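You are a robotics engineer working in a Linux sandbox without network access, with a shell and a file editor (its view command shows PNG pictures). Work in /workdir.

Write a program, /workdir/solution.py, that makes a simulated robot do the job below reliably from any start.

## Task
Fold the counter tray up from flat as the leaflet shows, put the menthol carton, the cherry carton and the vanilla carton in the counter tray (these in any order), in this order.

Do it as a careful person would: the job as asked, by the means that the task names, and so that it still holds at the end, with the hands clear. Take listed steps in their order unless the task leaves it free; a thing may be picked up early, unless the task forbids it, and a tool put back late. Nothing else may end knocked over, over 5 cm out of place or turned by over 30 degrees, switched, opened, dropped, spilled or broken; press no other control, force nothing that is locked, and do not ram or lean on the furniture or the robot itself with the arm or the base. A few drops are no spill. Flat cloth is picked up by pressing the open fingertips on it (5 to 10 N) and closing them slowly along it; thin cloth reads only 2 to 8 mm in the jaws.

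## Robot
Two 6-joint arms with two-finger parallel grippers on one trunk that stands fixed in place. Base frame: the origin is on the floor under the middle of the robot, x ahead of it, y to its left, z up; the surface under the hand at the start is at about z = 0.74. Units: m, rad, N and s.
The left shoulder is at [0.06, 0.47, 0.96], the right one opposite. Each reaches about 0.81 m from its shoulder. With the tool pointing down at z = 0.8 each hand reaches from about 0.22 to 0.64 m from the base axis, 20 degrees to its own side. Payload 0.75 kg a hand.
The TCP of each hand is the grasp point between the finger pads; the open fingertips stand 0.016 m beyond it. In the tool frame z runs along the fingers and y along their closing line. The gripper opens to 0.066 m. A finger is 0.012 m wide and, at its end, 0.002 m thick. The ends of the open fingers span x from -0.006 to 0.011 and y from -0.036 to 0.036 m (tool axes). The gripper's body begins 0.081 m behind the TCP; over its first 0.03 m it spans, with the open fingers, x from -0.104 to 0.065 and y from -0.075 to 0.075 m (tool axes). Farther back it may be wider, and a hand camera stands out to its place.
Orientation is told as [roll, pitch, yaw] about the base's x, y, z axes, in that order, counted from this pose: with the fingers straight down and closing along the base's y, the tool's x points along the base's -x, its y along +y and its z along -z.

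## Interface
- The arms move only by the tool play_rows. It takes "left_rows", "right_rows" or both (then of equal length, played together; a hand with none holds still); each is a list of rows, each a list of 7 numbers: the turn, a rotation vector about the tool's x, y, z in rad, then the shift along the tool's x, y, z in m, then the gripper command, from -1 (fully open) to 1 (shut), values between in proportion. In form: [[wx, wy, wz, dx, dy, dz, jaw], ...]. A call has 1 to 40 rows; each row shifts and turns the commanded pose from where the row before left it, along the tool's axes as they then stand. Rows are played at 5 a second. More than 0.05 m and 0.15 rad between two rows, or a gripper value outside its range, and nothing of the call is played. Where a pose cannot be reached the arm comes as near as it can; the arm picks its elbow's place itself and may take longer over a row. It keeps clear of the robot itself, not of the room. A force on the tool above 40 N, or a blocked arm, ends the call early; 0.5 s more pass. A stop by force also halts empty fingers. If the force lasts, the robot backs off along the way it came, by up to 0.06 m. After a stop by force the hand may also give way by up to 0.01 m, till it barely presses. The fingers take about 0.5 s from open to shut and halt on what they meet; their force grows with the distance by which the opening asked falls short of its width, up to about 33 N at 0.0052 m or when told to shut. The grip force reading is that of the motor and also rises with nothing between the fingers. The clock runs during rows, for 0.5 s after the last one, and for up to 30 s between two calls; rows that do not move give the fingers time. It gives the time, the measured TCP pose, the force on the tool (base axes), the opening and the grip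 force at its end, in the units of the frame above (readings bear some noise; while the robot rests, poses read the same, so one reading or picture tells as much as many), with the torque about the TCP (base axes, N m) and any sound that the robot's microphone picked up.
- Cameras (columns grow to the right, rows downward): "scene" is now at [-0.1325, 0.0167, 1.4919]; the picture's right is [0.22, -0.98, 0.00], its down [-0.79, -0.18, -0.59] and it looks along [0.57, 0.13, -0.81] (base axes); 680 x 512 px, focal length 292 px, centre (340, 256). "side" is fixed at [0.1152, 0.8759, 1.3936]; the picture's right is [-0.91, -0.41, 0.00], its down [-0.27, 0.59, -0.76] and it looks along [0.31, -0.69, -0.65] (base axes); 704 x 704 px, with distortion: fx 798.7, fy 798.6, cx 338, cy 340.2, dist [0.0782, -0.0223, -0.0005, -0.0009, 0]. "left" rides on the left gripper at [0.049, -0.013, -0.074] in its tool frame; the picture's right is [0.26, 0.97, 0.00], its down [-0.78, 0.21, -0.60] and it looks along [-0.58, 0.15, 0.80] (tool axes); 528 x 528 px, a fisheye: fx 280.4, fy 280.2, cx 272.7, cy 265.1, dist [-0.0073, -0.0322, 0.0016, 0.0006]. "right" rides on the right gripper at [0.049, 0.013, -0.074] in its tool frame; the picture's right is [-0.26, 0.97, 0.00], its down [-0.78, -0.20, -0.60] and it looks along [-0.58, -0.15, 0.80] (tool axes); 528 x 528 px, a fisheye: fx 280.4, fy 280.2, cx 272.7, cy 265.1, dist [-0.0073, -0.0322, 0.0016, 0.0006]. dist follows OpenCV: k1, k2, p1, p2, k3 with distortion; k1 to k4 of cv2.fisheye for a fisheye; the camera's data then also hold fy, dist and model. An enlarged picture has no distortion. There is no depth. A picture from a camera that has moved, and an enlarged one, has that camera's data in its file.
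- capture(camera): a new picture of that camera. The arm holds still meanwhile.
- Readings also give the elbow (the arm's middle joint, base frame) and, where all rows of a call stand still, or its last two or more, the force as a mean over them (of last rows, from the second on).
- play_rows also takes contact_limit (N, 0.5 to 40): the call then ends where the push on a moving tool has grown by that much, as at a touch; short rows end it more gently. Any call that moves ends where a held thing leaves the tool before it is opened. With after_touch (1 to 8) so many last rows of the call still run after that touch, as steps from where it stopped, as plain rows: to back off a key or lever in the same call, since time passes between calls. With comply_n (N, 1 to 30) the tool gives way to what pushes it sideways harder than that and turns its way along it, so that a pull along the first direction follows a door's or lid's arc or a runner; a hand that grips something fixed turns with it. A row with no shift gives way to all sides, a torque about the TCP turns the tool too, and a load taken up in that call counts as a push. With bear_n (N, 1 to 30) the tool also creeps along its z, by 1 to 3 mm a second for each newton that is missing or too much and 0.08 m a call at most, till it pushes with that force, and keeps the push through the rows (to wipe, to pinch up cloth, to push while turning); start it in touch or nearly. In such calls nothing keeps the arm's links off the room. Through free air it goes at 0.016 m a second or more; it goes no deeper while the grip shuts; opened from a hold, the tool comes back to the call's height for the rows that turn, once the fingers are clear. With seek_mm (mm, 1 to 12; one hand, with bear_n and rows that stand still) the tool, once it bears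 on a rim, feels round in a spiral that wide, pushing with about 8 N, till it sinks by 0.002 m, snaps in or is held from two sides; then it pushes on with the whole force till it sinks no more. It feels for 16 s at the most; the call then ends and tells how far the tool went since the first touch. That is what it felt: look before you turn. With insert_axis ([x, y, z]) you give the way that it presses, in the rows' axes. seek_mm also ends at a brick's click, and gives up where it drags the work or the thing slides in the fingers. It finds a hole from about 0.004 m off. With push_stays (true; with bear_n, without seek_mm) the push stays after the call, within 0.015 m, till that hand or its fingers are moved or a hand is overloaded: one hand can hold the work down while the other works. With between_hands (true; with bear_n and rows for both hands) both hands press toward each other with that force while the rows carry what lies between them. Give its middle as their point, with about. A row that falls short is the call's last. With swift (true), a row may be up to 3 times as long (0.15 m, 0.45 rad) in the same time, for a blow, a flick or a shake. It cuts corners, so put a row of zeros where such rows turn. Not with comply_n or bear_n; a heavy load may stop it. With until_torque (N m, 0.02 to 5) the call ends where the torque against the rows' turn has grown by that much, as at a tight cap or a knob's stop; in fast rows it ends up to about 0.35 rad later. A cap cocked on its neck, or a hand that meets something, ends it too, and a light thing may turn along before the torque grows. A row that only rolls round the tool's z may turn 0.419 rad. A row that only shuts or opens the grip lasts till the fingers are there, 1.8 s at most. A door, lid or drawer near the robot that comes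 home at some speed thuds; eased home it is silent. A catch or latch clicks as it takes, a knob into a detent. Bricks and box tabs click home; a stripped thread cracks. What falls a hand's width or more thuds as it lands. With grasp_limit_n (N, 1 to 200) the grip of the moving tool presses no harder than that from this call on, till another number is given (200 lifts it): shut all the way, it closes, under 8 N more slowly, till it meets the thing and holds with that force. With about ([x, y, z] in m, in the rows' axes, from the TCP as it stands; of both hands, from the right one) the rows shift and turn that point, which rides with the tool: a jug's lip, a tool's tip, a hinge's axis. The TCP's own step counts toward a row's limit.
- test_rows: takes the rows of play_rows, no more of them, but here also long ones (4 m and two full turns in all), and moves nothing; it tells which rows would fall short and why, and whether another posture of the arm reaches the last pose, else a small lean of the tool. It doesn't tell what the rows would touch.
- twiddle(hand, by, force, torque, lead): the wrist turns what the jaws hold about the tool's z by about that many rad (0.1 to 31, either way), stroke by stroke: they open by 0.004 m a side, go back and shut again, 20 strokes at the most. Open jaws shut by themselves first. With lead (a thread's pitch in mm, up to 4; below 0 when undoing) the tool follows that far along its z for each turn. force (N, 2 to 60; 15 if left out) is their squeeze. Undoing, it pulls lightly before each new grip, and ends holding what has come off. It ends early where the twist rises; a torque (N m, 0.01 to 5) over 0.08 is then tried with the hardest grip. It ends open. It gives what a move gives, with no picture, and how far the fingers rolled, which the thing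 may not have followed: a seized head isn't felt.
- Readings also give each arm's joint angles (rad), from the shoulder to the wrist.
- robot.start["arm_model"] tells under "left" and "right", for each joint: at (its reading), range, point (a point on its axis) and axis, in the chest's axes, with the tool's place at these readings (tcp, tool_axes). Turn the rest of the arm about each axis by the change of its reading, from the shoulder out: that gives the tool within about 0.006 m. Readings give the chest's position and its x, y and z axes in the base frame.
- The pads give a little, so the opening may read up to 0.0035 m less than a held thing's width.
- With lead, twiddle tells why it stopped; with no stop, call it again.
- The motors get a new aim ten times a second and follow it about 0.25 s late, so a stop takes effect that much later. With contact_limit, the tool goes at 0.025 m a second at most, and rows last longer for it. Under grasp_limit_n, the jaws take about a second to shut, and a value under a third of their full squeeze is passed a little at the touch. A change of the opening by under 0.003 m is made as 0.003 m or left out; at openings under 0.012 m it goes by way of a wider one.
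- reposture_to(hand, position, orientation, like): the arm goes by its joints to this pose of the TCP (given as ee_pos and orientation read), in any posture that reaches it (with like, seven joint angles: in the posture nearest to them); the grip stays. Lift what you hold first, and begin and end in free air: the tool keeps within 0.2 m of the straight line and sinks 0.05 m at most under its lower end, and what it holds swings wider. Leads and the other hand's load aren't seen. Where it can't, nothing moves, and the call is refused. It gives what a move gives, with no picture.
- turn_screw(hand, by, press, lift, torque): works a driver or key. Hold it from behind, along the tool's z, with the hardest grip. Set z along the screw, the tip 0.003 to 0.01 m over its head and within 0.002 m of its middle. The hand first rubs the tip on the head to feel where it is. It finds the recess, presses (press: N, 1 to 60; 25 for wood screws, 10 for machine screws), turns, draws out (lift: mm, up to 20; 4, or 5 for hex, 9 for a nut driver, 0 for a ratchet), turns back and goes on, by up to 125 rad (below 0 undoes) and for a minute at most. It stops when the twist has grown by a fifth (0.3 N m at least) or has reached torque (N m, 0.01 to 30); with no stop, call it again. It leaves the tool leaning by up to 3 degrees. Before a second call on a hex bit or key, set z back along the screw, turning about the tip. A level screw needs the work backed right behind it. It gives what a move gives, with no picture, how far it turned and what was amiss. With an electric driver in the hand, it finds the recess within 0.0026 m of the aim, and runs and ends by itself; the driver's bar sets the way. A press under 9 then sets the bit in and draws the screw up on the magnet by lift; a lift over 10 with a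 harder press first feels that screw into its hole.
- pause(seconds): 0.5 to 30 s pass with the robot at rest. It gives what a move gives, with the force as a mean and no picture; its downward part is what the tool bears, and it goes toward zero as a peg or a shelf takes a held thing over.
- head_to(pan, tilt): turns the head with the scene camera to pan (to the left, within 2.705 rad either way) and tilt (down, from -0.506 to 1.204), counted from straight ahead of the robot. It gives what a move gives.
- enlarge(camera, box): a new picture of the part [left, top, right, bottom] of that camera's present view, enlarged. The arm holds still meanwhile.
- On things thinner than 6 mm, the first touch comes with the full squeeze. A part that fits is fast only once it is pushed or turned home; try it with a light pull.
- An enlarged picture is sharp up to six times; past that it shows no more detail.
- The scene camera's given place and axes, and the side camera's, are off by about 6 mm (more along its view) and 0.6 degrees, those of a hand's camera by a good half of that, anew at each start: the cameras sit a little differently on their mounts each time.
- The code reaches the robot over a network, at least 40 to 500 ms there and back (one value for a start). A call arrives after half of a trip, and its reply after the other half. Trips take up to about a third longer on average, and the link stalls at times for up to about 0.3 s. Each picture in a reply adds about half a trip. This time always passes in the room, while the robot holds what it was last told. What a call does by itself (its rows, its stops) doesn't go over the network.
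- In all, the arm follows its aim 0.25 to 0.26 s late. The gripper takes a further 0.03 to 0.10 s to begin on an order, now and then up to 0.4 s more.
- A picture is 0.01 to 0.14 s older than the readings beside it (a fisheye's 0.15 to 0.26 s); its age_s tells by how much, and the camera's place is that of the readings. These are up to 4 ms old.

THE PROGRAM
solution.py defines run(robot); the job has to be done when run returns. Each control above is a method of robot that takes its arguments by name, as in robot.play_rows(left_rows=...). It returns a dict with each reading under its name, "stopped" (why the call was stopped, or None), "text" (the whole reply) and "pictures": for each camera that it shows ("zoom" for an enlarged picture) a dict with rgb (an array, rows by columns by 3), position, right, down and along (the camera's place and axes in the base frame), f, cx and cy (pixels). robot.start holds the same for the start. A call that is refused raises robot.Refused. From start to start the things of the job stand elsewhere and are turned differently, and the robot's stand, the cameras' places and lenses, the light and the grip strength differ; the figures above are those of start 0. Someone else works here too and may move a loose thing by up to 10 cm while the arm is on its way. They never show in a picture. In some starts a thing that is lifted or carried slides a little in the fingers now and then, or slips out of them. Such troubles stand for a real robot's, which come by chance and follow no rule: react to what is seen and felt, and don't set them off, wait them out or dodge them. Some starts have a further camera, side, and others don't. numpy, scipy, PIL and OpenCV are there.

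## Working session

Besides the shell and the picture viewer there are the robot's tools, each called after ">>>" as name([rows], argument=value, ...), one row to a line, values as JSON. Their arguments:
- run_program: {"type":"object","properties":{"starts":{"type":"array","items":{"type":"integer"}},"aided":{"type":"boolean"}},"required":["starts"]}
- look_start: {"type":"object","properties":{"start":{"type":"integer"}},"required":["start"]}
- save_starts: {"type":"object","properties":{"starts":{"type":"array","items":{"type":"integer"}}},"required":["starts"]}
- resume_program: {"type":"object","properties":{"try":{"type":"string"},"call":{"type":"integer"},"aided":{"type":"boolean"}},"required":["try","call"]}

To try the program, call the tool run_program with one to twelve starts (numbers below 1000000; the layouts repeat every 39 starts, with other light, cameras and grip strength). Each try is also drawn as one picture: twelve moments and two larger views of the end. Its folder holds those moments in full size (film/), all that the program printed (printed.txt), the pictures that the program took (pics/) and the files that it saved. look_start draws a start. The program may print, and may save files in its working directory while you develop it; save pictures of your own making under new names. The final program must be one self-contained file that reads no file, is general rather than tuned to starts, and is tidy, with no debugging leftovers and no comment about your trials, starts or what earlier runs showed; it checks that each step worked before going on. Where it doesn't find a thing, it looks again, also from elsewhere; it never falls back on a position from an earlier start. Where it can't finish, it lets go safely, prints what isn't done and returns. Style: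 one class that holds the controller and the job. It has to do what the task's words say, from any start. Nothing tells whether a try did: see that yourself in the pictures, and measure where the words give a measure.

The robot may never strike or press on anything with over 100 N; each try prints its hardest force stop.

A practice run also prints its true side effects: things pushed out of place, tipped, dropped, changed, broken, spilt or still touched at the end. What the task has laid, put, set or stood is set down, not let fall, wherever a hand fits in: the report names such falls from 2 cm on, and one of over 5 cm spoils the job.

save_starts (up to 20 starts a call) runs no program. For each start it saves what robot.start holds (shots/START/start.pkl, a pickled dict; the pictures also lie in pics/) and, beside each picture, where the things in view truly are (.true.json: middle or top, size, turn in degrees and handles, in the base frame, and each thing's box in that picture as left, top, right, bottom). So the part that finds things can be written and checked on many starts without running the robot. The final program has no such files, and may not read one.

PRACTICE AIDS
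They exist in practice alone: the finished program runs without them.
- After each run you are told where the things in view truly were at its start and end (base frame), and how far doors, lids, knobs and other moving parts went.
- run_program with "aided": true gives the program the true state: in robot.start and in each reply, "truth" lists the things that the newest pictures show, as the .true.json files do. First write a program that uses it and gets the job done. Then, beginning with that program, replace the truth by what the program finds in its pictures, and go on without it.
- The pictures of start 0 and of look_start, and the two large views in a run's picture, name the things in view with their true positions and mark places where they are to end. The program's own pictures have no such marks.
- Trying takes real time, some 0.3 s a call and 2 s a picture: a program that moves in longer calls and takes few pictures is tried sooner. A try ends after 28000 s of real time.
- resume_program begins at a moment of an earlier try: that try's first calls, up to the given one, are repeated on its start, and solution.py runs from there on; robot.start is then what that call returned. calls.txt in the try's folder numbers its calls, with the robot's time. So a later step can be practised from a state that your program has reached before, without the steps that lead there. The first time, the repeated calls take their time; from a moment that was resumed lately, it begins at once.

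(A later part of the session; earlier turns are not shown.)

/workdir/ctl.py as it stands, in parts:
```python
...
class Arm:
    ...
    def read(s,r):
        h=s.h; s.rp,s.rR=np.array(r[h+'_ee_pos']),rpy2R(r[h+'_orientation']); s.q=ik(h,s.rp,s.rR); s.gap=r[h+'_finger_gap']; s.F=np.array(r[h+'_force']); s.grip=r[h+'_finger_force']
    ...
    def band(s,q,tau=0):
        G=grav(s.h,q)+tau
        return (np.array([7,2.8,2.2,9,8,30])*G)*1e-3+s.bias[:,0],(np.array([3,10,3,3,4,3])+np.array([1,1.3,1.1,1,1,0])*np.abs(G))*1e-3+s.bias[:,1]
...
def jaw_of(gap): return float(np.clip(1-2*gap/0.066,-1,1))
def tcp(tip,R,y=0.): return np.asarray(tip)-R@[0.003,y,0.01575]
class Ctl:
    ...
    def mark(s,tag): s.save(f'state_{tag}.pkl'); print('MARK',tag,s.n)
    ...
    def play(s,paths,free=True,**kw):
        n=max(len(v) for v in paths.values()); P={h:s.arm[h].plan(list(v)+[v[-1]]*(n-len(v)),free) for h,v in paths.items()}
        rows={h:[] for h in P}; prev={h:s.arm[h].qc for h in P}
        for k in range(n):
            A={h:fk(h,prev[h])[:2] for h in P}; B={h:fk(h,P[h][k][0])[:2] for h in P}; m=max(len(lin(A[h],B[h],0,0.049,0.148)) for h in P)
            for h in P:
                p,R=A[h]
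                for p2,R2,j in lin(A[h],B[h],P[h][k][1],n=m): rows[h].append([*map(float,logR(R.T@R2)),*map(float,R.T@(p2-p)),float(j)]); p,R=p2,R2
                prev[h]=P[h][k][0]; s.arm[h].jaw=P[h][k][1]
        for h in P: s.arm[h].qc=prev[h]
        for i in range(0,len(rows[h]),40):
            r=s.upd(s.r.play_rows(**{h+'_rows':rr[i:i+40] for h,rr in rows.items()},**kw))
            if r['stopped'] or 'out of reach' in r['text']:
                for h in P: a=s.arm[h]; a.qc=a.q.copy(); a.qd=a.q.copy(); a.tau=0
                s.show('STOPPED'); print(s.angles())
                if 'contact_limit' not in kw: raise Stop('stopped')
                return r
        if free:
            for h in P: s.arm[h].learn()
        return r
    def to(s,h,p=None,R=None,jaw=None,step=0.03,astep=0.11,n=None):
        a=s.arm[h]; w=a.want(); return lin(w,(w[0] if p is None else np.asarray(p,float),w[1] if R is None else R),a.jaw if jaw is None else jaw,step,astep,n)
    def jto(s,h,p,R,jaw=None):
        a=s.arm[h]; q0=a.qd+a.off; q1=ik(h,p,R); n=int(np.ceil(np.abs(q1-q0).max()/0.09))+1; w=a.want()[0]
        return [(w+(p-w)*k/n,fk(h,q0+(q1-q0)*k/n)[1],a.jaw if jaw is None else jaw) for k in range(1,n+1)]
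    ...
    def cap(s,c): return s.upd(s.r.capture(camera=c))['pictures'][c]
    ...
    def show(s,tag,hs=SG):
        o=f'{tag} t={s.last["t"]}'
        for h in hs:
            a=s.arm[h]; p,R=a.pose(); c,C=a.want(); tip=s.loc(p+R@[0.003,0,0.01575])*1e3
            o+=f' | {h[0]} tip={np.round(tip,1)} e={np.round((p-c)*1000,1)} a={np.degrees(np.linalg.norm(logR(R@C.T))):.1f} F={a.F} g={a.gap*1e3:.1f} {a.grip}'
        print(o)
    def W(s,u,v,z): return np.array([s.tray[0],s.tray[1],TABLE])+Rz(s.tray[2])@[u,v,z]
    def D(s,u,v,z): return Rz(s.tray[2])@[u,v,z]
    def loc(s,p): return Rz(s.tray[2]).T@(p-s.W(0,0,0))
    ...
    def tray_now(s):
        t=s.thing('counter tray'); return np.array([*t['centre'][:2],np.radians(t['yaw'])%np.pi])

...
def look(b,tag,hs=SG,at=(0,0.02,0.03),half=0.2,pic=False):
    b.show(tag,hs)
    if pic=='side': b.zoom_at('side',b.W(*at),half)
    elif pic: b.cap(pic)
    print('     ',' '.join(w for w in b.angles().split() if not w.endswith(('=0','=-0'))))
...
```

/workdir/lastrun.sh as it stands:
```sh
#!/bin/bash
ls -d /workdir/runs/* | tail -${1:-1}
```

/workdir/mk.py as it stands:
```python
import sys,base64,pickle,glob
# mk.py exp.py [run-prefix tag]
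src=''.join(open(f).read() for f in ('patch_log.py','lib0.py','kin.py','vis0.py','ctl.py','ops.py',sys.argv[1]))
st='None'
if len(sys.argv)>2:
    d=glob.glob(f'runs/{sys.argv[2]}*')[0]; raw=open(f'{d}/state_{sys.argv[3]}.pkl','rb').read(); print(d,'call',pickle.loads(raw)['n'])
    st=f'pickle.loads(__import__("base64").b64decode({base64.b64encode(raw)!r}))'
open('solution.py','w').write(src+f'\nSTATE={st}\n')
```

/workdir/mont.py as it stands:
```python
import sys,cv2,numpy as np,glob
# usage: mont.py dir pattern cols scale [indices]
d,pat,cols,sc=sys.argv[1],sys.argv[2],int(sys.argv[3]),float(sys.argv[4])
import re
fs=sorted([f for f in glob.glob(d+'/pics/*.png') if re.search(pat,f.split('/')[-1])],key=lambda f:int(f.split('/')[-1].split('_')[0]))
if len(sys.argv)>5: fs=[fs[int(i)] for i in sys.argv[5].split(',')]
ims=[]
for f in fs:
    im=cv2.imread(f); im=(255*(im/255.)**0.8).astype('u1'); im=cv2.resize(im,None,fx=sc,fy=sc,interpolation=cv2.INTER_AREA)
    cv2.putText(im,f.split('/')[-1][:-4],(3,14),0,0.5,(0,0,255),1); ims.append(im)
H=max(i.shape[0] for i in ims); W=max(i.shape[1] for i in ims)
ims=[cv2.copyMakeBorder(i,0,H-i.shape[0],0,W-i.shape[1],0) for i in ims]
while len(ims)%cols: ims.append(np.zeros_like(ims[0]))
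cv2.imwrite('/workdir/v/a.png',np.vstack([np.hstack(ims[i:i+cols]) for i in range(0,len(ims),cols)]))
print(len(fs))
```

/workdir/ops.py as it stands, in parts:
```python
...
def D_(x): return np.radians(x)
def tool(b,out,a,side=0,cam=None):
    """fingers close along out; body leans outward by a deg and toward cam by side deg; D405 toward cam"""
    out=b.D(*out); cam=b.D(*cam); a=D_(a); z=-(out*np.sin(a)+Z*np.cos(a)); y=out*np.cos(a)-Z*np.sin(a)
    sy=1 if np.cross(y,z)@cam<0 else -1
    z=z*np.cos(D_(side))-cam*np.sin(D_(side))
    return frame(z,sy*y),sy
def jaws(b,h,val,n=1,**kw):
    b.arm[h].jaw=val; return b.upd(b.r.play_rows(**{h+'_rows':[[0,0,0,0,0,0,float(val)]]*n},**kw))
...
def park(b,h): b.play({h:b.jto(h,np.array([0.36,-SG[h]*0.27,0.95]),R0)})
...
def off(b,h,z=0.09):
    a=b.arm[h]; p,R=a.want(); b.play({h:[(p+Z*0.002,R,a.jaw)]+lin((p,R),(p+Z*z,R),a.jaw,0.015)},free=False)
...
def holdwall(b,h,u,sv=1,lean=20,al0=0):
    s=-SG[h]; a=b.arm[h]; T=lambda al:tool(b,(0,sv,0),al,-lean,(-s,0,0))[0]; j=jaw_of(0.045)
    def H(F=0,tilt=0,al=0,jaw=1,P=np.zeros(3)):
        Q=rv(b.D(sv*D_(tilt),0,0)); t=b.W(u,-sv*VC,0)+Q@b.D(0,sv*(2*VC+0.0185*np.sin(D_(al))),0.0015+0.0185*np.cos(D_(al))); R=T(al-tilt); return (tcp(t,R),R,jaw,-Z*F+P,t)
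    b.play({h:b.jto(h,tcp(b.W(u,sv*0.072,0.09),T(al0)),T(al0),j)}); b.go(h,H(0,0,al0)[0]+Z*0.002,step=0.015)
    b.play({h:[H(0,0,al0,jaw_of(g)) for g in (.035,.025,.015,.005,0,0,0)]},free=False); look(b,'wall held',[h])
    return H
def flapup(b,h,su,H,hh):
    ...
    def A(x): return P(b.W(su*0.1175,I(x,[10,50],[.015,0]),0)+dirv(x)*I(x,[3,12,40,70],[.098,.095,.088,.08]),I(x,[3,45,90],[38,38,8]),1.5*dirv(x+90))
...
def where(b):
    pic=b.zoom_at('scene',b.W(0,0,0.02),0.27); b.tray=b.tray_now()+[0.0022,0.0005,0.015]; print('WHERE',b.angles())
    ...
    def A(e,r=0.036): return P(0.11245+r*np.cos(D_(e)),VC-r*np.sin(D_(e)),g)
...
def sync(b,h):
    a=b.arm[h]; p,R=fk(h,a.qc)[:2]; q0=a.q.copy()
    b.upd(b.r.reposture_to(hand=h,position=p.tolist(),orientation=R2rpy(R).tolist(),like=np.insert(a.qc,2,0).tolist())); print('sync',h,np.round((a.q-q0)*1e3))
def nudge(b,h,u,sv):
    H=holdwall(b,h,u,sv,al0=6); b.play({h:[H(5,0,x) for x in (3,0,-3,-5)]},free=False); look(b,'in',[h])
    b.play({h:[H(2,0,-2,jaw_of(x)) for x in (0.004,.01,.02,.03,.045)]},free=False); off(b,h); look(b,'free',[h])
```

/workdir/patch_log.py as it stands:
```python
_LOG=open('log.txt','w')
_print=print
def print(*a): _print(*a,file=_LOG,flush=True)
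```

>>> resume_program(try="060_start33", call=154, aided=true)

```text
start 33: the program ran to its end; ended at 393 s after 78 calls; force stops 0; side effects: ct tray back is still touched; ct tray right side is still touched; ct tray right inner is still touched; picture: runs/065_start33/film.png
truly, at the start (base frame, m): counter tray middle [0.383, 0.014, 0.741], turned 88.0 degrees; menthol carton middle [0.546, 0.413, 0.762], turned -117.0 degrees; counter tray inside top [0.379, 0.014, 0.743], turned 88.0 degrees; cherry carton middle [0.604, -0.29, 0.762], turned 134.0 degrees; vanilla carton middle [0.396, -0.309, 0.762], turned -142.0 degrees; counter tray right wall top middle [0.388, 0.186, 0.741], turned to 0.0 degrees (shut 90.0, open 0.0); counter tray right outer wall middle [0.387, 0.156, 0.741], turned to 0.0 degrees (shut 90.0, open 0.0); counter tray right inner wall middle [0.389, 0.216, 0.741], turned to 0.0 degrees (shut 90.0, open 0.0); counter tray right back ear middle [0.3, 0.156, 0.741], turned to 0.0 degrees (shut 90.0, open 0.0); counter tray right front ear middle [0.474, 0.151, 0.741], turned to 0.0 degrees (shut 90.0, open 0.0); counter tray back wall middle [0.295, 0.016, 0.741], turned to 0.0 degrees (shut 90.0, open 0.0); counter tray front wall middle [0.472, 0.012, 0.741], turned to 0.0 degrees (shut 90.0, open 0.0); counter tray left inner wall middle [0.378, -0.188, 0.741], turned to 0.0 degrees (shut 90.0, open 0.0); counter tray left wall top middle [0.379, -0.158, 0.741], turned to 0.0 degrees (shut 90.0, open 0.0); counter tray left outer wall middle [0.38, -0.129, 0.741], turned to 0.0 degrees (shut 90.0, open 0.0); counter tray left back ear middle [0.293, -0.123, 0.741], turned to 0.0 degrees (shut 90.0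, open 0.0)
truly, at the end (base frame, m): counter tray middle [0.384, 0.004, 0.742], turned 89.0 degrees; menthol carton middle [0.546, 0.413, 0.762], turned -117.0 degrees; counter tray inside top [0.38, 0.005, 0.743], turned 89.0 degrees; cherry carton middle [0.604, -0.29, 0.762], turned 134.0 degrees; vanilla carton middle [0.396, -0.309, 0.762], turned -142.0 degrees; counter tray right inner wall middle [0.386, 0.105, 0.772], turned to 82.2 degrees (shut 90.0, open 0.0); counter tray right outer wall middle [0.386, 0.121, 0.768], turned to 88.2 degrees (shut 90.0, open 0.0); counter tray right wall top middle [0.386, 0.118, 0.795], turned to 77.1 degrees (shut 90.0, open 0.0); counter tray back wall middle [0.324, 0.005, 0.768], turned to 91.5 degrees (shut 90.0, open 0.0); counter tray right front ear middle [0.42, 0.117, 0.766], turned to 89.5 degrees (shut 90.0, open 0.0); counter tray right back ear middle [0.352, 0.118, 0.766], turned to 89.5 degrees (shut 90.0, open 0.0); counter tray left back ear middle [0.307, -0.13, 0.767], turned to -32.5 degrees (shut 90.0, open 0.0); counter tray front wall middle [0.445, 0.004, 0.768], turned to 91.5 degrees (shut 90.0, open 0.0); counter tray left outer wall middle [0.382, -0.138, 0.742], turned to 0.3 degrees (shut 90.0, open 0.0); counter tray left wall top middle [0.382, -0.168, 0.742], turned to -0.1 degrees (shut 90.0, open 0.0); counter tray left front ear middle [0.458, -0.132, 0.767], turned to -31.6 degrees (shut 90.0, open 0.0)
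truly, parts that move: counter tray right wall top turns from 90 (shut) to 0 (open) degrees: 0 at the start, -0.1 to 79.4 on the way, 77.1 at the end; counter tray right outer wall turns from 90 (shut) to 0 (open) degrees: 0 at the start, 0 to 90.5 on the way, 88.2 at the end; counter tray right inner wall turns from 90 (shut) to 0 (open) degrees: 0 at the start, 0 to 82.2 on the way, 82.2 at the end; counter tray right back ear turns from 90 (shut) to 0 (open) degrees: 0 at the start, -32.9 to 161.8 on the way, 89.5 at the end; counter tray right front ear turns from 90 (shut) to 0 (open) degrees: 0 at the start, -40.1 to 171 on the way, 89.5 at the end; counter tray back wall turns from 90 (shut) to 0 (open) degrees: 0 at the start, 0 to 92.2 on the way, 91.5 at the end; counter tray front wall turns from 90 (shut) to 0 (open) degrees: 0 at the start, 0 to 93 on the way, 91.5 at the end; counter tray left inner wall turns from 90 (shut) to 0 (open) degrees: 0 at the start, 0 to 0 on the way, -0 at the end
```

```bash
cd /workdir; cat $(./lastrun.sh)/log.txt | grep -v '^  press'| cut -c1-130; python3 mont.py $(./lastrun.sh) 'zoom' 5 0.45
```

```text
WHERE [0.381, 0.011, 0.741] yaw 88.0 tilt 0 bw=92 lbe=-33 lfe=-38 liw=-0 low=0 lwt=-0 rbe=-33 rfe=-38 riw=-0 row=0 rwt=-0
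prop t=279.4 | r tip=[ 1.2 29.8  7.4] e=[-1.3 -1.6  0.1] a=0.3 F=[ 8.8 12.6  8.1] g=0.0 19.1
      [0.381, 0.011, 0.741] yaw 88.0 tilt 0 bw=85 fw=93 lbe=-33 lfe=-38 rbe=-33 rfe=-38
swept t=289.2 | l tip=[95.2 63.8 26.3] e=[ 0.5  0.8 -0.7] a=0.4 F=[-4.1  6.3  1.7] g=55.9 0.2
      [0.38, 0.01, 0.741] yaw 88.0 tilt 0 bw=85 fw=93 lbe=-33 lfe=-38 rbe=128 rfe=-38
pinched t=291.6 | l tip=[94.  59.5 29.1] e=[ 1.4 -0.9  2.1] a=0.8 F=[ 7.5 -5.5 -4.3] g=11.9 0.8
      [0.382, 0.007, 0.741] yaw 86.0 tilt 0 bw=80 fw=93 lbe=-33 rbe=162 rfe=-38
back t=294.0 | l tip=[137.1  69.5  28. ] e=[ 0.4 -0.7  0.9] a=0.6 F=[ 4.1 -5.6 -4. ] g=55.6 0.0
      [0.382, 0.007, 0.741] yaw 86.0 tilt 0 bw=80 fw=93 lbe=-33 rbe=85 rfe=-38
off t=299.1
      [0.382, 0.008, 0.741] yaw 86.0 tilt 0 bw=80 fw=93 lbe=-33 rbe=85 rfe=-38
prop t=307.0 | r tip=[  5.9 -32.3   7.3] e=[ 0.3  0.3 -0.1] a=0.1 F=[-10.4  -8.6  16.9] g=0.0 18.8
      [0.383, 0.008, 0.742] yaw 87.0 tilt 0 bw=81 fw=80 lbe=-33 rbe=85 rfe=-40
swept t=315.2 | l tip=[ 95.9 -65.1  24.1] e=[ 0.9  1.4 -2.9] a=0.3 F=[-7.8  7.7  2.2] g=55.9 0.0
      [0.383, 0.008, 0.741] yaw 87.0 tilt 0 bw=81 fw=80 lbe=-33 rbe=85 rfe=132
pinched t=317.5 | l tip=[ 95.  -60.   23.7] e=[-0.8 -0.1 -3.2] a=0.7 F=[-8.2  5.9  1. ] g=12.4 0.0
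      [0.381, 0.007, 0.741] yaw 90.0 tilt 0 bw=81 fw=80 lbe=-33 rbe=85 rfe=171
back t=320.1 | l tip=[136.5 -71.3  24.4] e=[ 1.4 -1.5 -2.6] a=0.3 F=[-7.4  3.9  1.3] g=56.2 0.1
      [0.381, 0.007, 0.741] yaw 90.0 tilt 0 bw=81 fw=80 lbe=-33 rbe=85 rfe=89
off t=325.2
      [0.381, 0.007, 0.741] yaw 90.0 tilt 0 bw=81 fw=80 lbe=-33 rbe=85 rfe=89
sync left [-0. -1.  1. -0.  1.  0.]
sync right [ -1.  -5.  13.   1. -11.  -7.]
WHERE [0.381, 0.007, 0.741] yaw 90.0 tilt 0 bw=81 lbe=-33 lfe=-32 liw=-0 low=0 lwt=-0 rbe=85 rfe=89 riw=-0 row=0 rwt=-0
MARK ears 194
wall held t=344.4 | r tip=[-31.8 -61.7  15.5] e=[-1.5 -1.8 -4.4] a=0.6 F=[-11.4 -11.1   2.7] g=1.9 24.2
      [0.38, 0.007, 0.742] yaw 90.0 tilt 0 bw=81 fw=83 lbe=-33 lfe=-32 rbe=85 rfe=89
in t=345.8 | r tip=[-31.9 -60.1  16.5] e=[ 0.4 -1.8 -3.4] a=0.5 F=[11.5 10.7 -2.6] g=2.2 23.7
      [0.381, 0.007, 0.742] yaw 90.0 tilt 0 bw=81 fw=92 lbe=-33 lfe=-32 rbe=85 rfe=89
free t=349.7 | r tip=[-30.7 -64.4 111.4] e=[ 3.6 -0.6  1.4] a=0.4 F=[-1.9 -1.5 -4.3] g=44.8 0.1
      [0.38, 0.007, 0.741] yaw 90.0 tilt 0 bw=81 fw=92 lbe=-33 lfe=-32 rbe=85 rfe=89
wall held t=356.8 | r tip=[-26.9  61.5  20.4] e=[1.6 3.  0.4] a=0.8 F=[-0.3 -1.2  2.8] g=1.9 23.3
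      [0.383, 0.008, 0.742] yaw 90.0 tilt 0 bw=83 fw=92 lbe=-33 lfe=-32 rbe=85 rfe=89
tilted t=358.5 | r tip=[-30.5  51.9  50.7] e=[ 0.1 -0.5 -0.4] a=0.4 F=[-7.8 -8.4  2.5] g=1.9 24.0
      [0.387, 0.006, 0.758] yaw 91.0 tilt 14 bw=90 fw=92 lbe=-33 lfe=-32 rbe=85 rfe=89
under t=365.1 | l tip=[199.8  16.1  17.3] e=[-1.  -0.5 -0.9] a=0.4 F=[-4.   2.1  4.1] g=40.2 0.2
      [0.388, 0.007, 0.758] yaw 91.0 tilt 14 bw=90 fw=92 lbe=-33 rbe=85 rfe=89
down t=367.3 | l tip=[196.6  14.7  27.1] e=[ 0.3 -0.5  1.3] a=0.5 F=[ 0.1  1.3 -6.4] g=40.2 0.3 | r tip=[-30.2  62.2  20.3] e=[ 0.
      [0.384, 0.004, 0.742] yaw 89.0 tilt 0 bw=88 fw=92 lbe=-33 rbe=85 rfe=89 riw=4 row=8 rwt=4
lift 35 t=369.1 | l tip=[175.1   6.6  63.7] e=[-0.9  0.2  0.2] a=0.3 F=[-0.9  2.6 -6.1] g=40.5 0.6
      [0.385, 0.004, 0.742] yaw 89.0 tilt 0 bw=87 fw=92 lbe=-32 rbe=85 rfe=89 riw=8 row=26 rwt=10
lift 65 t=370.8 | l tip=[132.6   0.3  81.9] e=[-0.2 -1.  -0.2] a=0.5 F=[-5.4  5.8  1.4] g=40.5 0.6
      [0.385, 0.004, 0.742] yaw 89.0 tilt 0 bw=87 fw=92 lbe=-32 lfe=-32 rbe=85 rfe=89 riw=6 row=58 rwt=7
lift 92 t=372.7 | l tip=[92.9  1.  83.9] e=[-0.9 -1.9  1.1] a=0.5 F=[-5.8  8.4  1.6] g=40.2 0.5
      [0.385, 0.004, 0.742] yaw 89.0 tilt 0 bw=87 fw=92 lbe=-32 rbe=89 rfe=90 riw=5 row=87 rwt=6
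let go t=376.0 | l tip=[213.4   8.2  92.8] e=[-0.7 -2.1 -0.1] a=0.4 F=[ 5.5 -2.5 -4.4] g=40.2 0.0
      [0.385, 0.004, 0.742] yaw 89.0 tilt 0 bw=87 fw=92 lbe=-32 rbe=85 rfe=89 riw=1 row=41 rwt=1
MARK flap 220
up t=382.3 | l tip=[139.2  -1.5  81.6] e=[1.5 0.5 0.3] a=0.2 F=[-5.3  5.5  1.6] g=50.0 0.0
      [0.384, 0.004, 0.741] yaw 89.0 tilt 0 bw=92 fw=92 lbe=-32 lfe=-32 rbe=90 rfe=90 riw=3 row=87 rwt=4
roll 30 t=384.0 | l tip=[119.    0.3  78.1] e=[-0.3 -0.6  0.3] a=0.2 F=[-5.5  7.6  3.3] g=50.0 0.0
      [0.384, 0.004, 0.741] yaw 89.0 tilt 0 bw=92 fw=92 lbe=-32 lfe=-32 rbe=90 rfe=90 riw=13 row=90 rwt=17
roll 60 t=385.5 | l tip=[104.5   0.4  66.5] e=[-0.5 -0.6  1. ] a=0.2 F=[-4.7  5.6  4.9] g=50.2 0.1
      [0.384, 0.004, 0.741] yaw 89.0 tilt 0 bw=92 fw=92 lbe=-32 rbe=90 rfe=90 riw=13 row=90 rwt=44
roll 90 t=387.2 | l tip=[97.6  0.1 49.1] e=[-0.2 -1.1  1.4] a=0.4 F=[-5.6  4.1  5.6] g=50.5 1.8
      [0.384, 0.004, 0.741] yaw 89.0 tilt 0 bw=92 fw=92 lbe=-32 rbe=90 rfe=90 riw=20 row=90 rwt=66
roll 115 t=388.7 | l tip=[102.2  -0.2  40.5] e=[ 0.1 -0.6  2.5] a=0.6 F=[-5.7  3.1  5. ] g=50.5 1.8
      [0.384, 0.004, 0.741] yaw 89.0 tilt 0 bw=92 fw=92 lbe=-32 lfe=-32 rbe=90 rfe=90 riw=45 row=90 rwt=67
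MARK rolled 230
roll 140 t=390.5 | l tip=[104.5  -0.3  31.4] e=[0.2 0.8 1.8] a=0.3 F=[-5.4  5.9  4.7] g=34.0 0.5
      [0.384, 0.004, 0.741] yaw 89.0 tilt 0 bw=92 fw=92 lbe=-32 lfe=-32 rbe=90 rfe=90 riw=62 row=87 rwt=79
   >> stopped in row 4 (left hand): the held thing left the tool; the commanded pose is now the measured one
STOPPED t=392.8 | l tip=[106.6  -0.8  25.2] e=[0. 0. 0.] a=0.0 F=[-0.4 -0.2  1.2] g=22.1 1.1 | r tip=[-27.2  61.3  20.2] e=[-0.4 -
[0.384, 0.004, 0.742] yaw 89.0 tilt 0 bw=92 fw=92 lbe=-32 lfe=-32 low=0 lwt=-0 rbe=90 rfe=90 riw=82 row=88 rwt=77
STOP stopped
15
```

View /workdir/v/a.png

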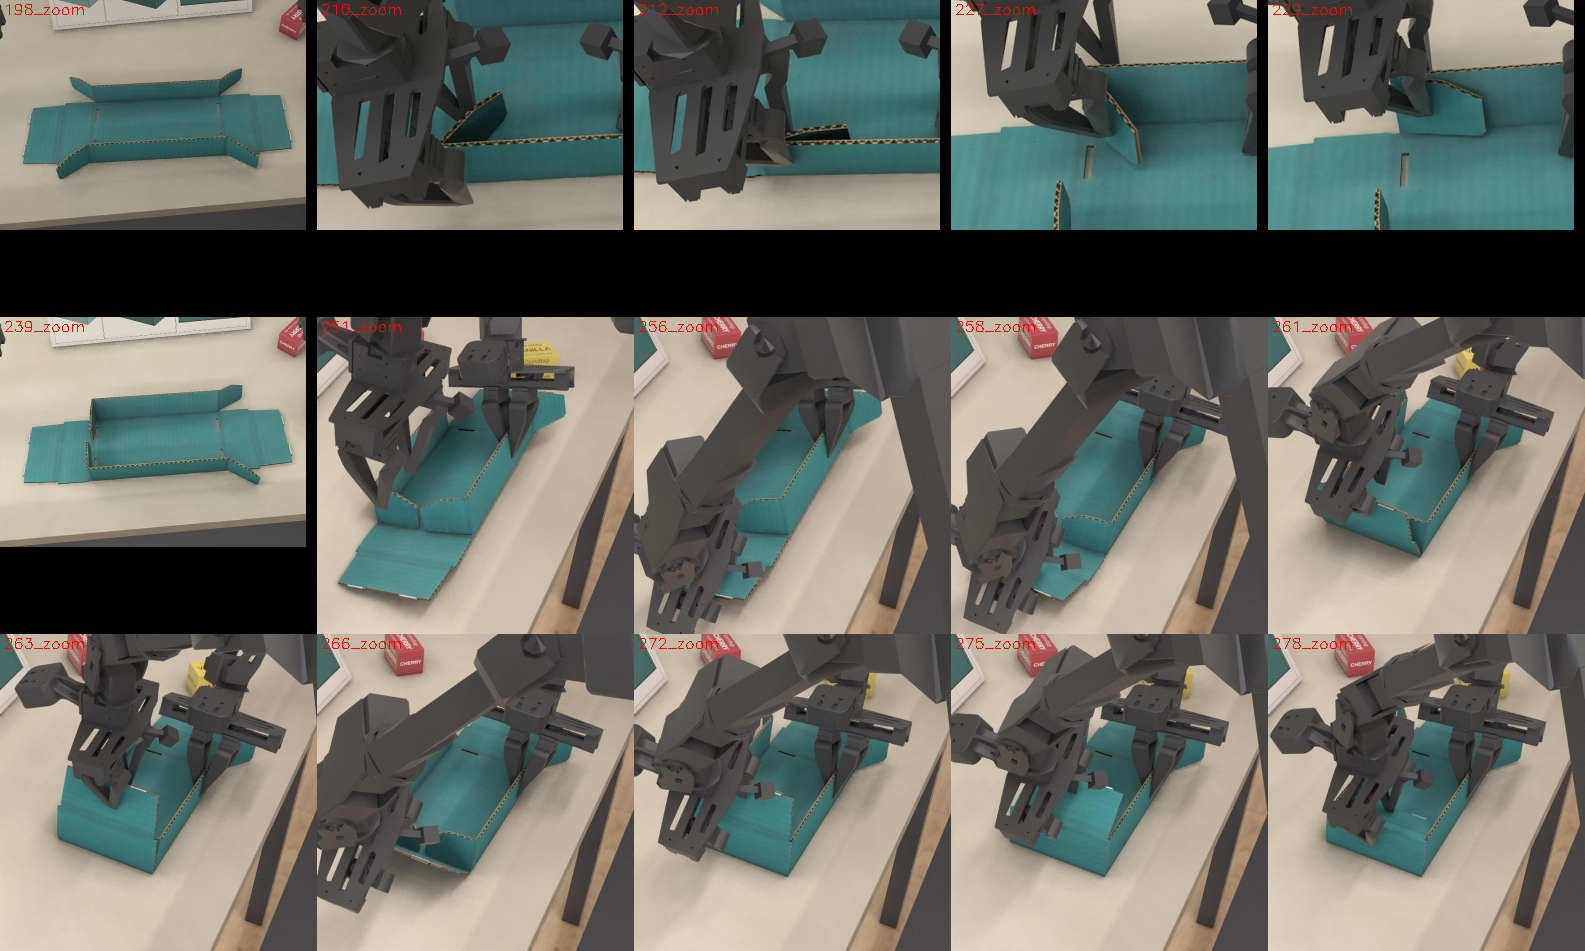

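```bash
cd /workdir; python3 - <<'E'
s=open('ctl.py').read()
s=s.replace("rows={h:[] for h in P}; prev=","idx=[]; rows={h:[] for h in P}; prev=")
s=s.replace("            for h in P:\n                p,R=A[h]\n","            idx+=[k]*m\n            for h in P:\n                p,R=A[h]\n")
s=s.replace("                s.show('STOPPED');","                if 'left the tool' in str(r['stopped']):\n                    k=idx[min(i+int(r['text'].split('stopped in row ')[1].split()[0]),len(idx)-1)]\n                    return s.play({h:v[min(k,len(v)-1):] for h,v in paths.items()},free,**kw)\n                s.show('STOPPED');")
open('ctl.py','w').write(s)
E
cat > e46.py <<'E'
def job(b):
    h='left'; su=1; a=b.arm[h]; out=(su,0,0); cam=(0,-1,0); sy=tool(b,out,0,0,cam)[1]; T=lambda al:tool(b,out,al,0,cam)[0]; I=np.interp
    dirv=lambda x:b.D(su*np.cos(D_(x)),0,np.sin(D_(x)))
    def chain(be,bend,r): return b.W(su*0.1159,0,0.0015)+dirv(be)*0.053+dirv(be+bend/2)*0.0067+dirv(be+bend)*r+dirv(be+bend-90)*0.0015
    def P(t,al,g,F=np.zeros(3)): R=T(al); return (tcp(t,R,-sy*(g/2+0.001)),R,jaw_of(g),F,t)
    p=115
    for x in (140,160,170,180):
        b.play({h:[P(chain(90,y,0.035),I(y,[115,150],[15,0]),max(0.007,su*(0.1175*su-b.loc(chain(90,y,0.035))[0])+I(y,[115,140,180],[.008,.002,0])),3*dirv(180+y)*(y<150)) for y in np.linspace(p,x,5)[1:]]},free=False); p=x; look(b,f'roll {x}',[h])
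    jaws(b,h,1,3); look(b,'pinch',[h],pic='side'); b.mark('pinched')
    jaws(b,h,jaw_of(0.03),3); look(b,'open',[h]); off(b,h); park(b,'left'); where(b)
E
python3 mk.py e46.py 065 rolled
```

```text
runs/065_start33 call 230
```

>>> resume_program(try="065_start33", call=230, aided=true)

```text
start 33: the program ran to its end; ended at 405 s after 11 calls; force stops 0; side effects: ct tray back is still touched; picture: runs/066_start33/film.png
truly, at the start (base frame, m): counter tray middle [0.383, 0.014, 0.741], turned 88.0 degrees; menthol carton middle [0.546, 0.413, 0.762], turned -117.0 degrees; counter tray inside top [0.379, 0.014, 0.743], turned 88.0 degrees; cherry carton middle [0.604, -0.29, 0.762], turned 134.0 degrees; vanilla carton middle [0.396, -0.309, 0.762], turned -142.0 degrees; counter tray right wall top middle [0.388, 0.186, 0.741], turned to 0.0 degrees (shut 90.0, open 0.0); counter tray right outer wall middle [0.387, 0.156, 0.741], turned to 0.0 degrees (shut 90.0, open 0.0); counter tray right inner wall middle [0.389, 0.216, 0.741], turned to 0.0 degrees (shut 90.0, open 0.0); counter tray right back ear middle [0.3, 0.156, 0.741], turned to 0.0 degrees (shut 90.0, open 0.0); counter tray right front ear middle [0.474, 0.151, 0.741], turned to 0.0 degrees (shut 90.0, open 0.0); counter tray back wall middle [0.295, 0.016, 0.741], turned to 0.0 degrees (shut 90.0, open 0.0); counter tray front wall middle [0.472, 0.012, 0.741], turned to 0.0 degrees (shut 90.0, open 0.0); counter tray left inner wall middle [0.378, -0.188, 0.741], turned to 0.0 degrees (shut 90.0, open 0.0); counter tray left wall top middle [0.379, -0.158, 0.741], turned to 0.0 degrees (shut 90.0, open 0.0); counter tray left outer wall middle [0.38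, -0.129, 0.741], turned to 0.0 degrees (shut 90.0, open 0.0); counter tray left back ear middle [0.293, -0.123, 0.741], turned to 0.0 degrees (shut 90.0, open 0.0)
truly, at the end (base frame, m): counter tray middle [0.385, 0.006, 0.743], turned 90.0 degrees; menthol carton middle [0.546, 0.413, 0.762], turned -117.0 degrees; counter tray inside top [0.381, 0.006, 0.744], turned 90.0 degrees; cherry carton middle [0.604, -0.29, 0.762], turned 134.0 degrees; vanilla carton middle [0.396, -0.309, 0.762], turned -142.0 degrees; counter tray back wall middle [0.325, 0.006, 0.77], turned to 92.2 degrees (shut 90.0, open 0.0); counter tray left back ear middle [0.31, -0.13, 0.767], turned to -32.5 degrees (shut 90.0, open 0.0); counter tray front wall middle [0.446, 0.005, 0.77], turned to 91.4 degrees (shut 90.0, open 0.0); counter tray left outer wall middle [0.385, -0.137, 0.742], turned to 0.8 degrees (shut 90.0, open 0.0); counter tray right back ear middle [0.353, 0.118, 0.768], turned to 89.3 degrees (shut 90.0, open 0.0); counter tray left wall top middle [0.385, -0.167, 0.742], turned to 0.0 degrees (shut 90.0, open 0.0); counter tray right inner wall middle [0.386, 0.13, 0.804], turned to 59.4 degrees (shut 90.0, open 0.0); counter tray left front ear middle [0.46, -0.131, 0.767], turned to -31.6 degrees (shut 90.0, open 0.0); counter tray right front ear middle [0.42, 0.118, 0.769], turned to 89.0 degrees (shut 90.0, open 0.0); counter tray right outer wall middle [0.386, 0.138, 0.765], turned to 51.4 degrees (shut 90.0, open 0.0); counter tray left inner wall middle [0.384, -0.196, 0.742], turned to -0.0 degrees (shut 90.0, open 0.0)
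truly, parts that move: counter tray right wall top turns from 90 (shut) to 0 (open) degrees: 0 at the start, -0.1 to 81 on the way, 42.7 at the end; counter tray right outer wall turns from 90 (shut) to 0 (open) degrees: 0 at the start, 0 to 90.5 on the way, 51.4 at the end; counter tray right inner wall turns from 90 (shut) to 0 (open) degrees: 0 at the start, 0 to 110.5 on the way, 59.4 at the end; counter tray right back ear turns from 90 (shut) to 0 (open) degrees: 0 at the start, -32.9 to 161.8 on the way, 89.3 at the end; counter tray right front ear turns from 90 (shut) to 0 (open) degrees: 0 at the start, -40.1 to 171 on the way, 89 at the end; counter tray back wall turns from 90 (shut) to 0 (open) degrees: 0 at the start, 0 to 92.2 on the way, 92.2 at the end; counter tray front wall turns from 90 (shut) to 0 (open) degrees: 0 at the start, 0 to 93 on the way, 91.4 at the end; counter tray left inner wall turns from 90 (shut) to 0 (open) degrees: 0 at the start, 0 to 0 on the way, -0 at the end
```

```bash
cd /workdir; cat $(./lastrun.sh)/log.txt | grep -v '^  press'| cut -c1-130; python3 mont.py $(./lastrun.sh) 'zoom' 2 0.8
```

```text
roll 140 t=390.5 | l tip=[104.   -0.8  31.5] e=[0.7 0.4 1.9] a=0.3 F=[-5.3  5.4  3.5] g=34.0 0.1
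      [0.384, 0.004, 0.741] yaw 89.0 tilt 0 bw=92 fw=92 lbe=-32 lfe=-32 rbe=89 rfe=89 riw=59 row=87 rwt=81
   >> stopped in row 4 (left hand): the held thing left the tool; the commanded pose is now the measured one
roll 160 t=393.4 | l tip=[106.5  -1.3  28.8] e=[ 1.2 -1.6  5.5] a=0.6 F=[-4.7  5.5 -1.3] g=22.1 2.5
      [0.385, 0.004, 0.742] yaw 89.0 tilt 0 bw=92 fw=92 lbe=-32 lfe=-32 rbe=90 rfe=90 riw=80 row=88 rwt=77
roll 170 t=394.8 | l tip=[107.7  -3.3  27.9] e=[ 3.1 -2.9  7. ] a=1.0 F=[ 6.2 -8.6 -6.9] g=17.0 2.8
      [0.386, 0.004, 0.742] yaw 89.0 tilt 0 bw=92 fw=91 lbe=-32 lfe=-32 rbe=90 rfe=90 riw=90 row=89 rwt=75
roll 180 t=397.0 | l tip=[110.6  -3.6  28.5] e=[ 3.3 -2.8  9.1] a=1.4 F=[ 2.5 -2.4 -5.3] g=10.5 3.6
      [0.386, 0.004, 0.742] yaw 89.0 tilt 0 bw=92 fw=91 lbe=-32 lfe=-32 rbe=90 rfe=90 riw=107 row=90 rwt=70
pinch t=398.5 | l tip=[111.3  -4.5  29. ] e=[ 4.2 -2.1  9.6] a=1.4 F=[ 2.8 -2.7 -5.3] g=8.4 24.1
      [0.387, 0.004, 0.743] yaw 89.0 tilt 0 bw=92 fw=91 lbe=-32 rbe=90 rfe=90 riw=110 row=90 rwt=70
MARK pinched 237
open t=400.2 | l tip=[110.3  -4.4  30. ] e=[ 4.1 -3.  10.5] a=1.5 F=[ 1.6 -3.6 -3.2] g=30.5 0.5
      [0.386, 0.004, 0.742] yaw 89.0 tilt 0 bw=92 fw=91 lbe=-32 rbe=90 rfe=90 riw=91 row=88 rwt=64
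WHERE [0.385, 0.006, 0.743] yaw 90.0 tilt 1 bw=92 fw=91 lbe=-32 lfe=-32 liw=-0 low=1 lwt=0 rbe=89 rfe=89 riw=59 row=51
3
```

View /workdir/v/a.png

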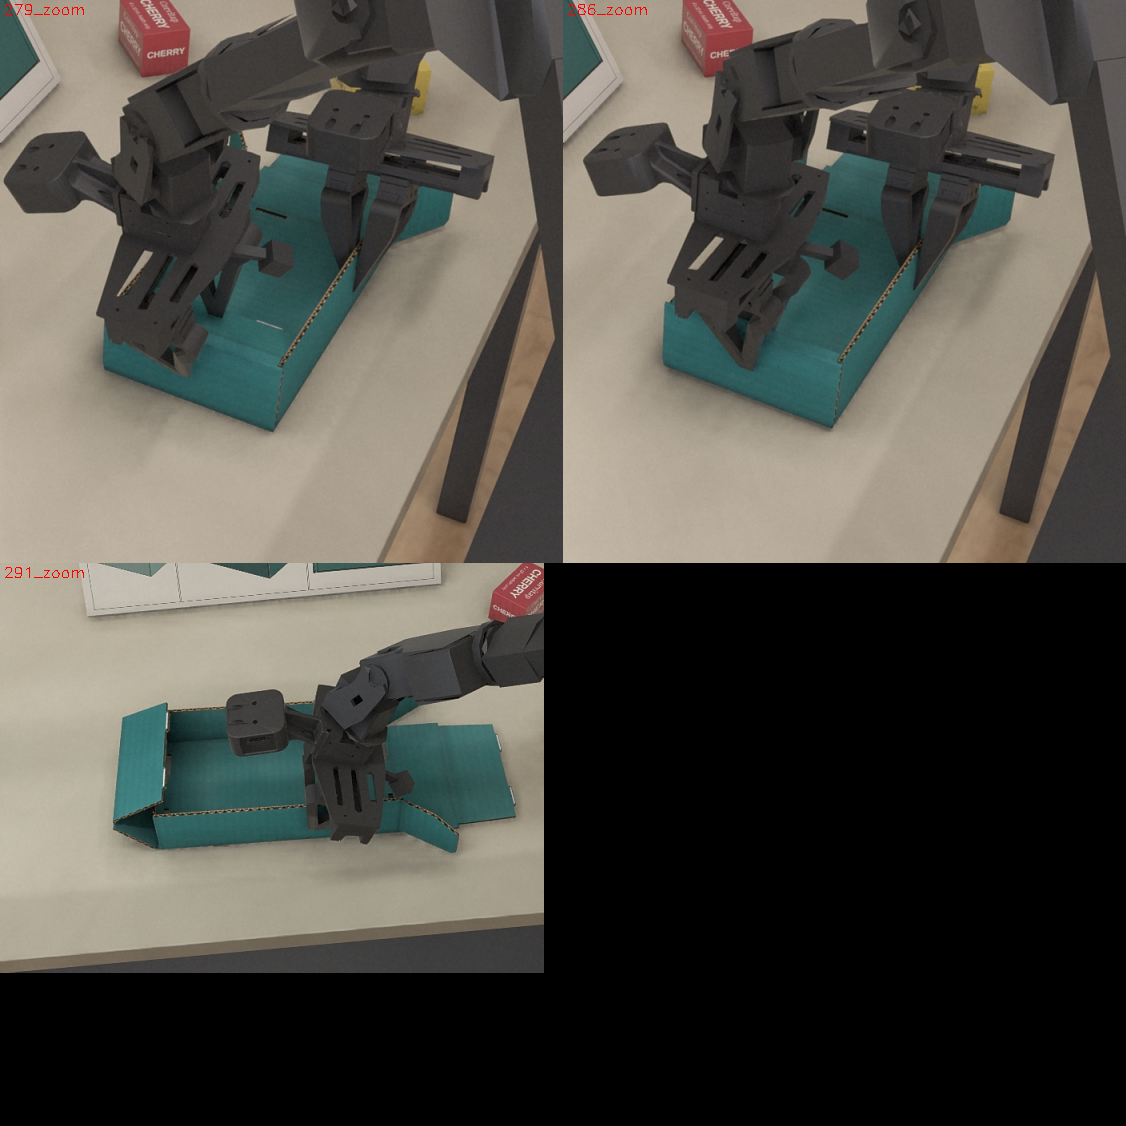

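```bash
cd /workdir
python3 - <<'E'
s=open('ctl.py').read()
s=s.replace("                    k=idx[min(i+","                    for h in P: a=s.arm[h]; a.qc=a.q+a.band(a.q)[0]; sync(s,h)\n                    k=idx[min(i+")
open('ctl.py','w').write(s)
s=open('ops.py').read()
s=s.replace("def nudge(b,h,u,sv):","def nudge(b,h,u,sv,to=0.5):").replace("for x in (3,0,-3,-5)]","for x in np.linspace(6,to,4)]").replace("H(2,0,-2,jaw_of(x))","H(2,0,to,jaw_of(x))")
s+='''
def now(b): b.tray=b.tray_now()+[0.0022,0.0005,0.015]
def roll2(b,h,su,stage=0):
    a=b.arm[h]; out=(su,0,0); cam=(0,-1,0); sy=tool(b,out,0,0,cam)[1]; T=lambda al:tool(b,out,al,0,cam)[0]; I=np.interp
    dirv=lambda x:b.D(su*np.cos(D_(x)),0,np.sin(D_(x)))
    def chain(be,bend,r): t=min(max(bend-13,bend/2),90); return b.W(su*0.1159,0,0.0015)+dirv(be)*0.053+dirv(be+t)*0.0067+dirv(be+bend)*r+dirv(be+bend-90)*0.0015
    def P(t,al,g,F=np.zeros(3)): R=T(al); return (tcp(t,R,-sy*(g/2+0.001)),R,jaw_of(g),F,t)
    g=0.05
    if stage==0:
        w=P(chain(30,0,0.035)+dirv(0)*0.01,35,g)
        b.play({h:b.jto(h,w[0]+Z*0.05+dirv(0)*0.02,*w[1:3])}); b.play({h:b.to(h,w[0],step=0.015)})
        b.play({h:[P(chain(x,0,0.033),35,g) for x in np.linspace(30,90,8)]},free=False); look(b,'up',[h]); p=0
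        for x in (60,80,100,120):
            b.play({h:[P(chain(90,y,0.033),I(y,[0,90,120],[35,30,15]),g,3*dirv(180+y)) for y in np.linspace(p,x,7 if p==0 else 4)[1:]]},free=False); p=x; look(b,f'roll {x}',[h])
        b.mark('rolled')
    p=120
    for x in (135,150,160,170,180):
        b.play({h:[P(chain(90,y,I(y,[120,180],[.033,.04])),I(y,[120,150],[15,0]),max(0.007,su*(0.1175*su-b.loc(chain(90,y,I(y,[120,180],[.033,.04])))[0])+I(y,[120,140,180],[.008,.002,0])),3*dirv(180+y)*(y<150)) for y in np.linspace(p,x,4)[1:]]},free=False); p=x; look(b,f'roll {x}',[h])
    jaws(b,h,1,3); look(b,'pinch',[h],pic='side'); b.mark('pinched')
    jaws(b,h,jaw_of(0.03),3); look(b,'open',[h]); off(b,h)
'''
open('ops.py','w').write(s)
E
cat > e47.py <<'E'
def job(b):
    b.cap('side'); nudge(b,'right',-0.03,-1); now(b)
    H=holdwall(b,'right',-0.03,1,al0=6); now(b); flapup(b,'left',1,H,'right'); 
    b.play({'right':[H(12,0,x) for x in (2,1.5)]},free=False); now(b); b.mark('flap')
    roll2(b,'left',1); park(b,'left'); where(b)
E
python3 mk.py e47.py 065 ears
```

```text
runs/065_start33 call 194
```

>>> resume_program(try="065_start33", call=194, aided=true)

```text
start 33: the program ran to its end; ended at 403 s after 45 calls; force stops 0; side effects: ct tray back is still touched; picture: runs/067_start33/film.png
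truly, at the start (base frame, m): counter tray middle [0.383, 0.014, 0.741], turned 88.0 degrees; menthol carton middle [0.546, 0.413, 0.762], turned -117.0 degrees; counter tray inside top [0.379, 0.014, 0.743], turned 88.0 degrees; cherry carton middle [0.604, -0.29, 0.762], turned 134.0 degrees; vanilla carton middle [0.396, -0.309, 0.762], turned -142.0 degrees; counter tray right wall top middle [0.388, 0.186, 0.741], turned to 0.0 degrees (shut 90.0, open 0.0); counter tray right outer wall middle [0.387, 0.156, 0.741], turned to 0.0 degrees (shut 90.0, open 0.0); counter tray right inner wall middle [0.389, 0.216, 0.741], turned to 0.0 degrees (shut 90.0, open 0.0); counter tray right back ear middle [0.3, 0.156, 0.741], turned to 0.0 degrees (shut 90.0, open 0.0); counter tray right front ear middle [0.474, 0.151, 0.741], turned to 0.0 degrees (shut 90.0, open 0.0); counter tray back wall middle [0.295, 0.016, 0.741], turned to 0.0 degrees (shut 90.0, open 0.0); counter tray front wall middle [0.472, 0.012, 0.741], turned to 0.0 degrees (shut 90.0, open 0.0); counter tray left inner wall middle [0.378, -0.188, 0.741], turned to 0.0 degrees (shut 90.0, open 0.0); counter tray left wall top middle [0.379, -0.158, 0.741], turned to 0.0 degrees (shut 90.0, open 0.0); counter tray left outer wall middle [0.38, -0.129, 0.741], turned to 0.0 degrees (shut 90.0, open 0.0); counter tray left back ear middle [0.293, -0.123, 0.741], turned to 0.0 degrees (shut 90.0, open 0.0)
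truly, at the end (base frame, m): counter tray middle [0.383, 0.005, 0.742], turned 90.0 degrees; menthol carton middle [0.546, 0.413, 0.762], turned -117.0 degrees; counter tray inside top [0.379, 0.005, 0.743], turned 90.0 degrees; cherry carton middle [0.604, -0.29, 0.762], turned 134.0 degrees; vanilla carton middle [0.396, -0.309, 0.762], turned -142.0 degrees; counter tray back wall middle [0.321, 0.005, 0.768], turned to 88.3 degrees (shut 90.0, open 0.0); counter tray left back ear middle [0.305, -0.13, 0.766], turned to -32.6 degrees (shut 90.0, open 0.0); counter tray front wall middle [0.445, 0.005, 0.768], turned to 88.8 degrees (shut 90.0, open 0.0); counter tray left outer wall middle [0.382, -0.138, 0.742], turned to 0.6 degrees (shut 90.0, open 0.0); counter tray right back ear middle [0.348, 0.12, 0.768], turned to 85.6 degrees (shut 90.0, open 0.0); counter tray left wall top middle [0.382, -0.167, 0.742], turned to -0.1 degrees (shut 90.0, open 0.0); counter tray left front ear middle [0.458, -0.131, 0.766], turned to -30.4 degrees (shut 90.0, open 0.0); counter tray right inner wall middle [0.384, 0.131, 0.805], turned to 33.6 degrees (shut 90.0, open 0.0); counter tray right front ear middle [0.418, 0.118, 0.767], turned to 88.9 degrees (shut 90.0, open 0.0); counter tray right outer wall middle [0.384, 0.137, 0.762], turned to 51.6 degrees (shut 90.0, open 0.0); counter tray left inner wall middle [0.382, -0.197, 0.742], turned to -0.0 degrees (shut 90.0, open 0.0)
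truly, parts that move: counter tray right wall top turns from 90 (shut) to 0 (open) degrees: 0 at the start, -0.1 to 100 on the way, 57.4 at the end; counter tray right outer wall turns from 90 (shut) to 0 (open) degrees: 0 at the start, 0 to 90.5 on the way, 51.6 at the end; counter tray right inner wall turns from 90 (shut) to 0 (open) degrees: 0 at the start, 0 to 63.7 on the way, 33.6 at the end; counter tray right back ear turns from 90 (shut) to 0 (open) degrees: 0 at the start, -32.9 to 161.8 on the way, 85.6 at the end; counter tray right front ear turns from 90 (shut) to 0 (open) degrees: 0 at the start, -40.1 to 171 on the way, 88.9 at the end; counter tray back wall turns from 90 (shut) to 0 (open) degrees: 0 at the start, 0 to 92 on the way, 88.3 at the end; counter tray front wall turns from 90 (shut) to 0 (open) degrees: 0 at the start, 0 to 93 on the way, 88.8 at the end; counter tray left inner wall turns from 90 (shut) to 0 (open) degrees: 0 at the start, 0 to 0 on the way, -0 at the end
```

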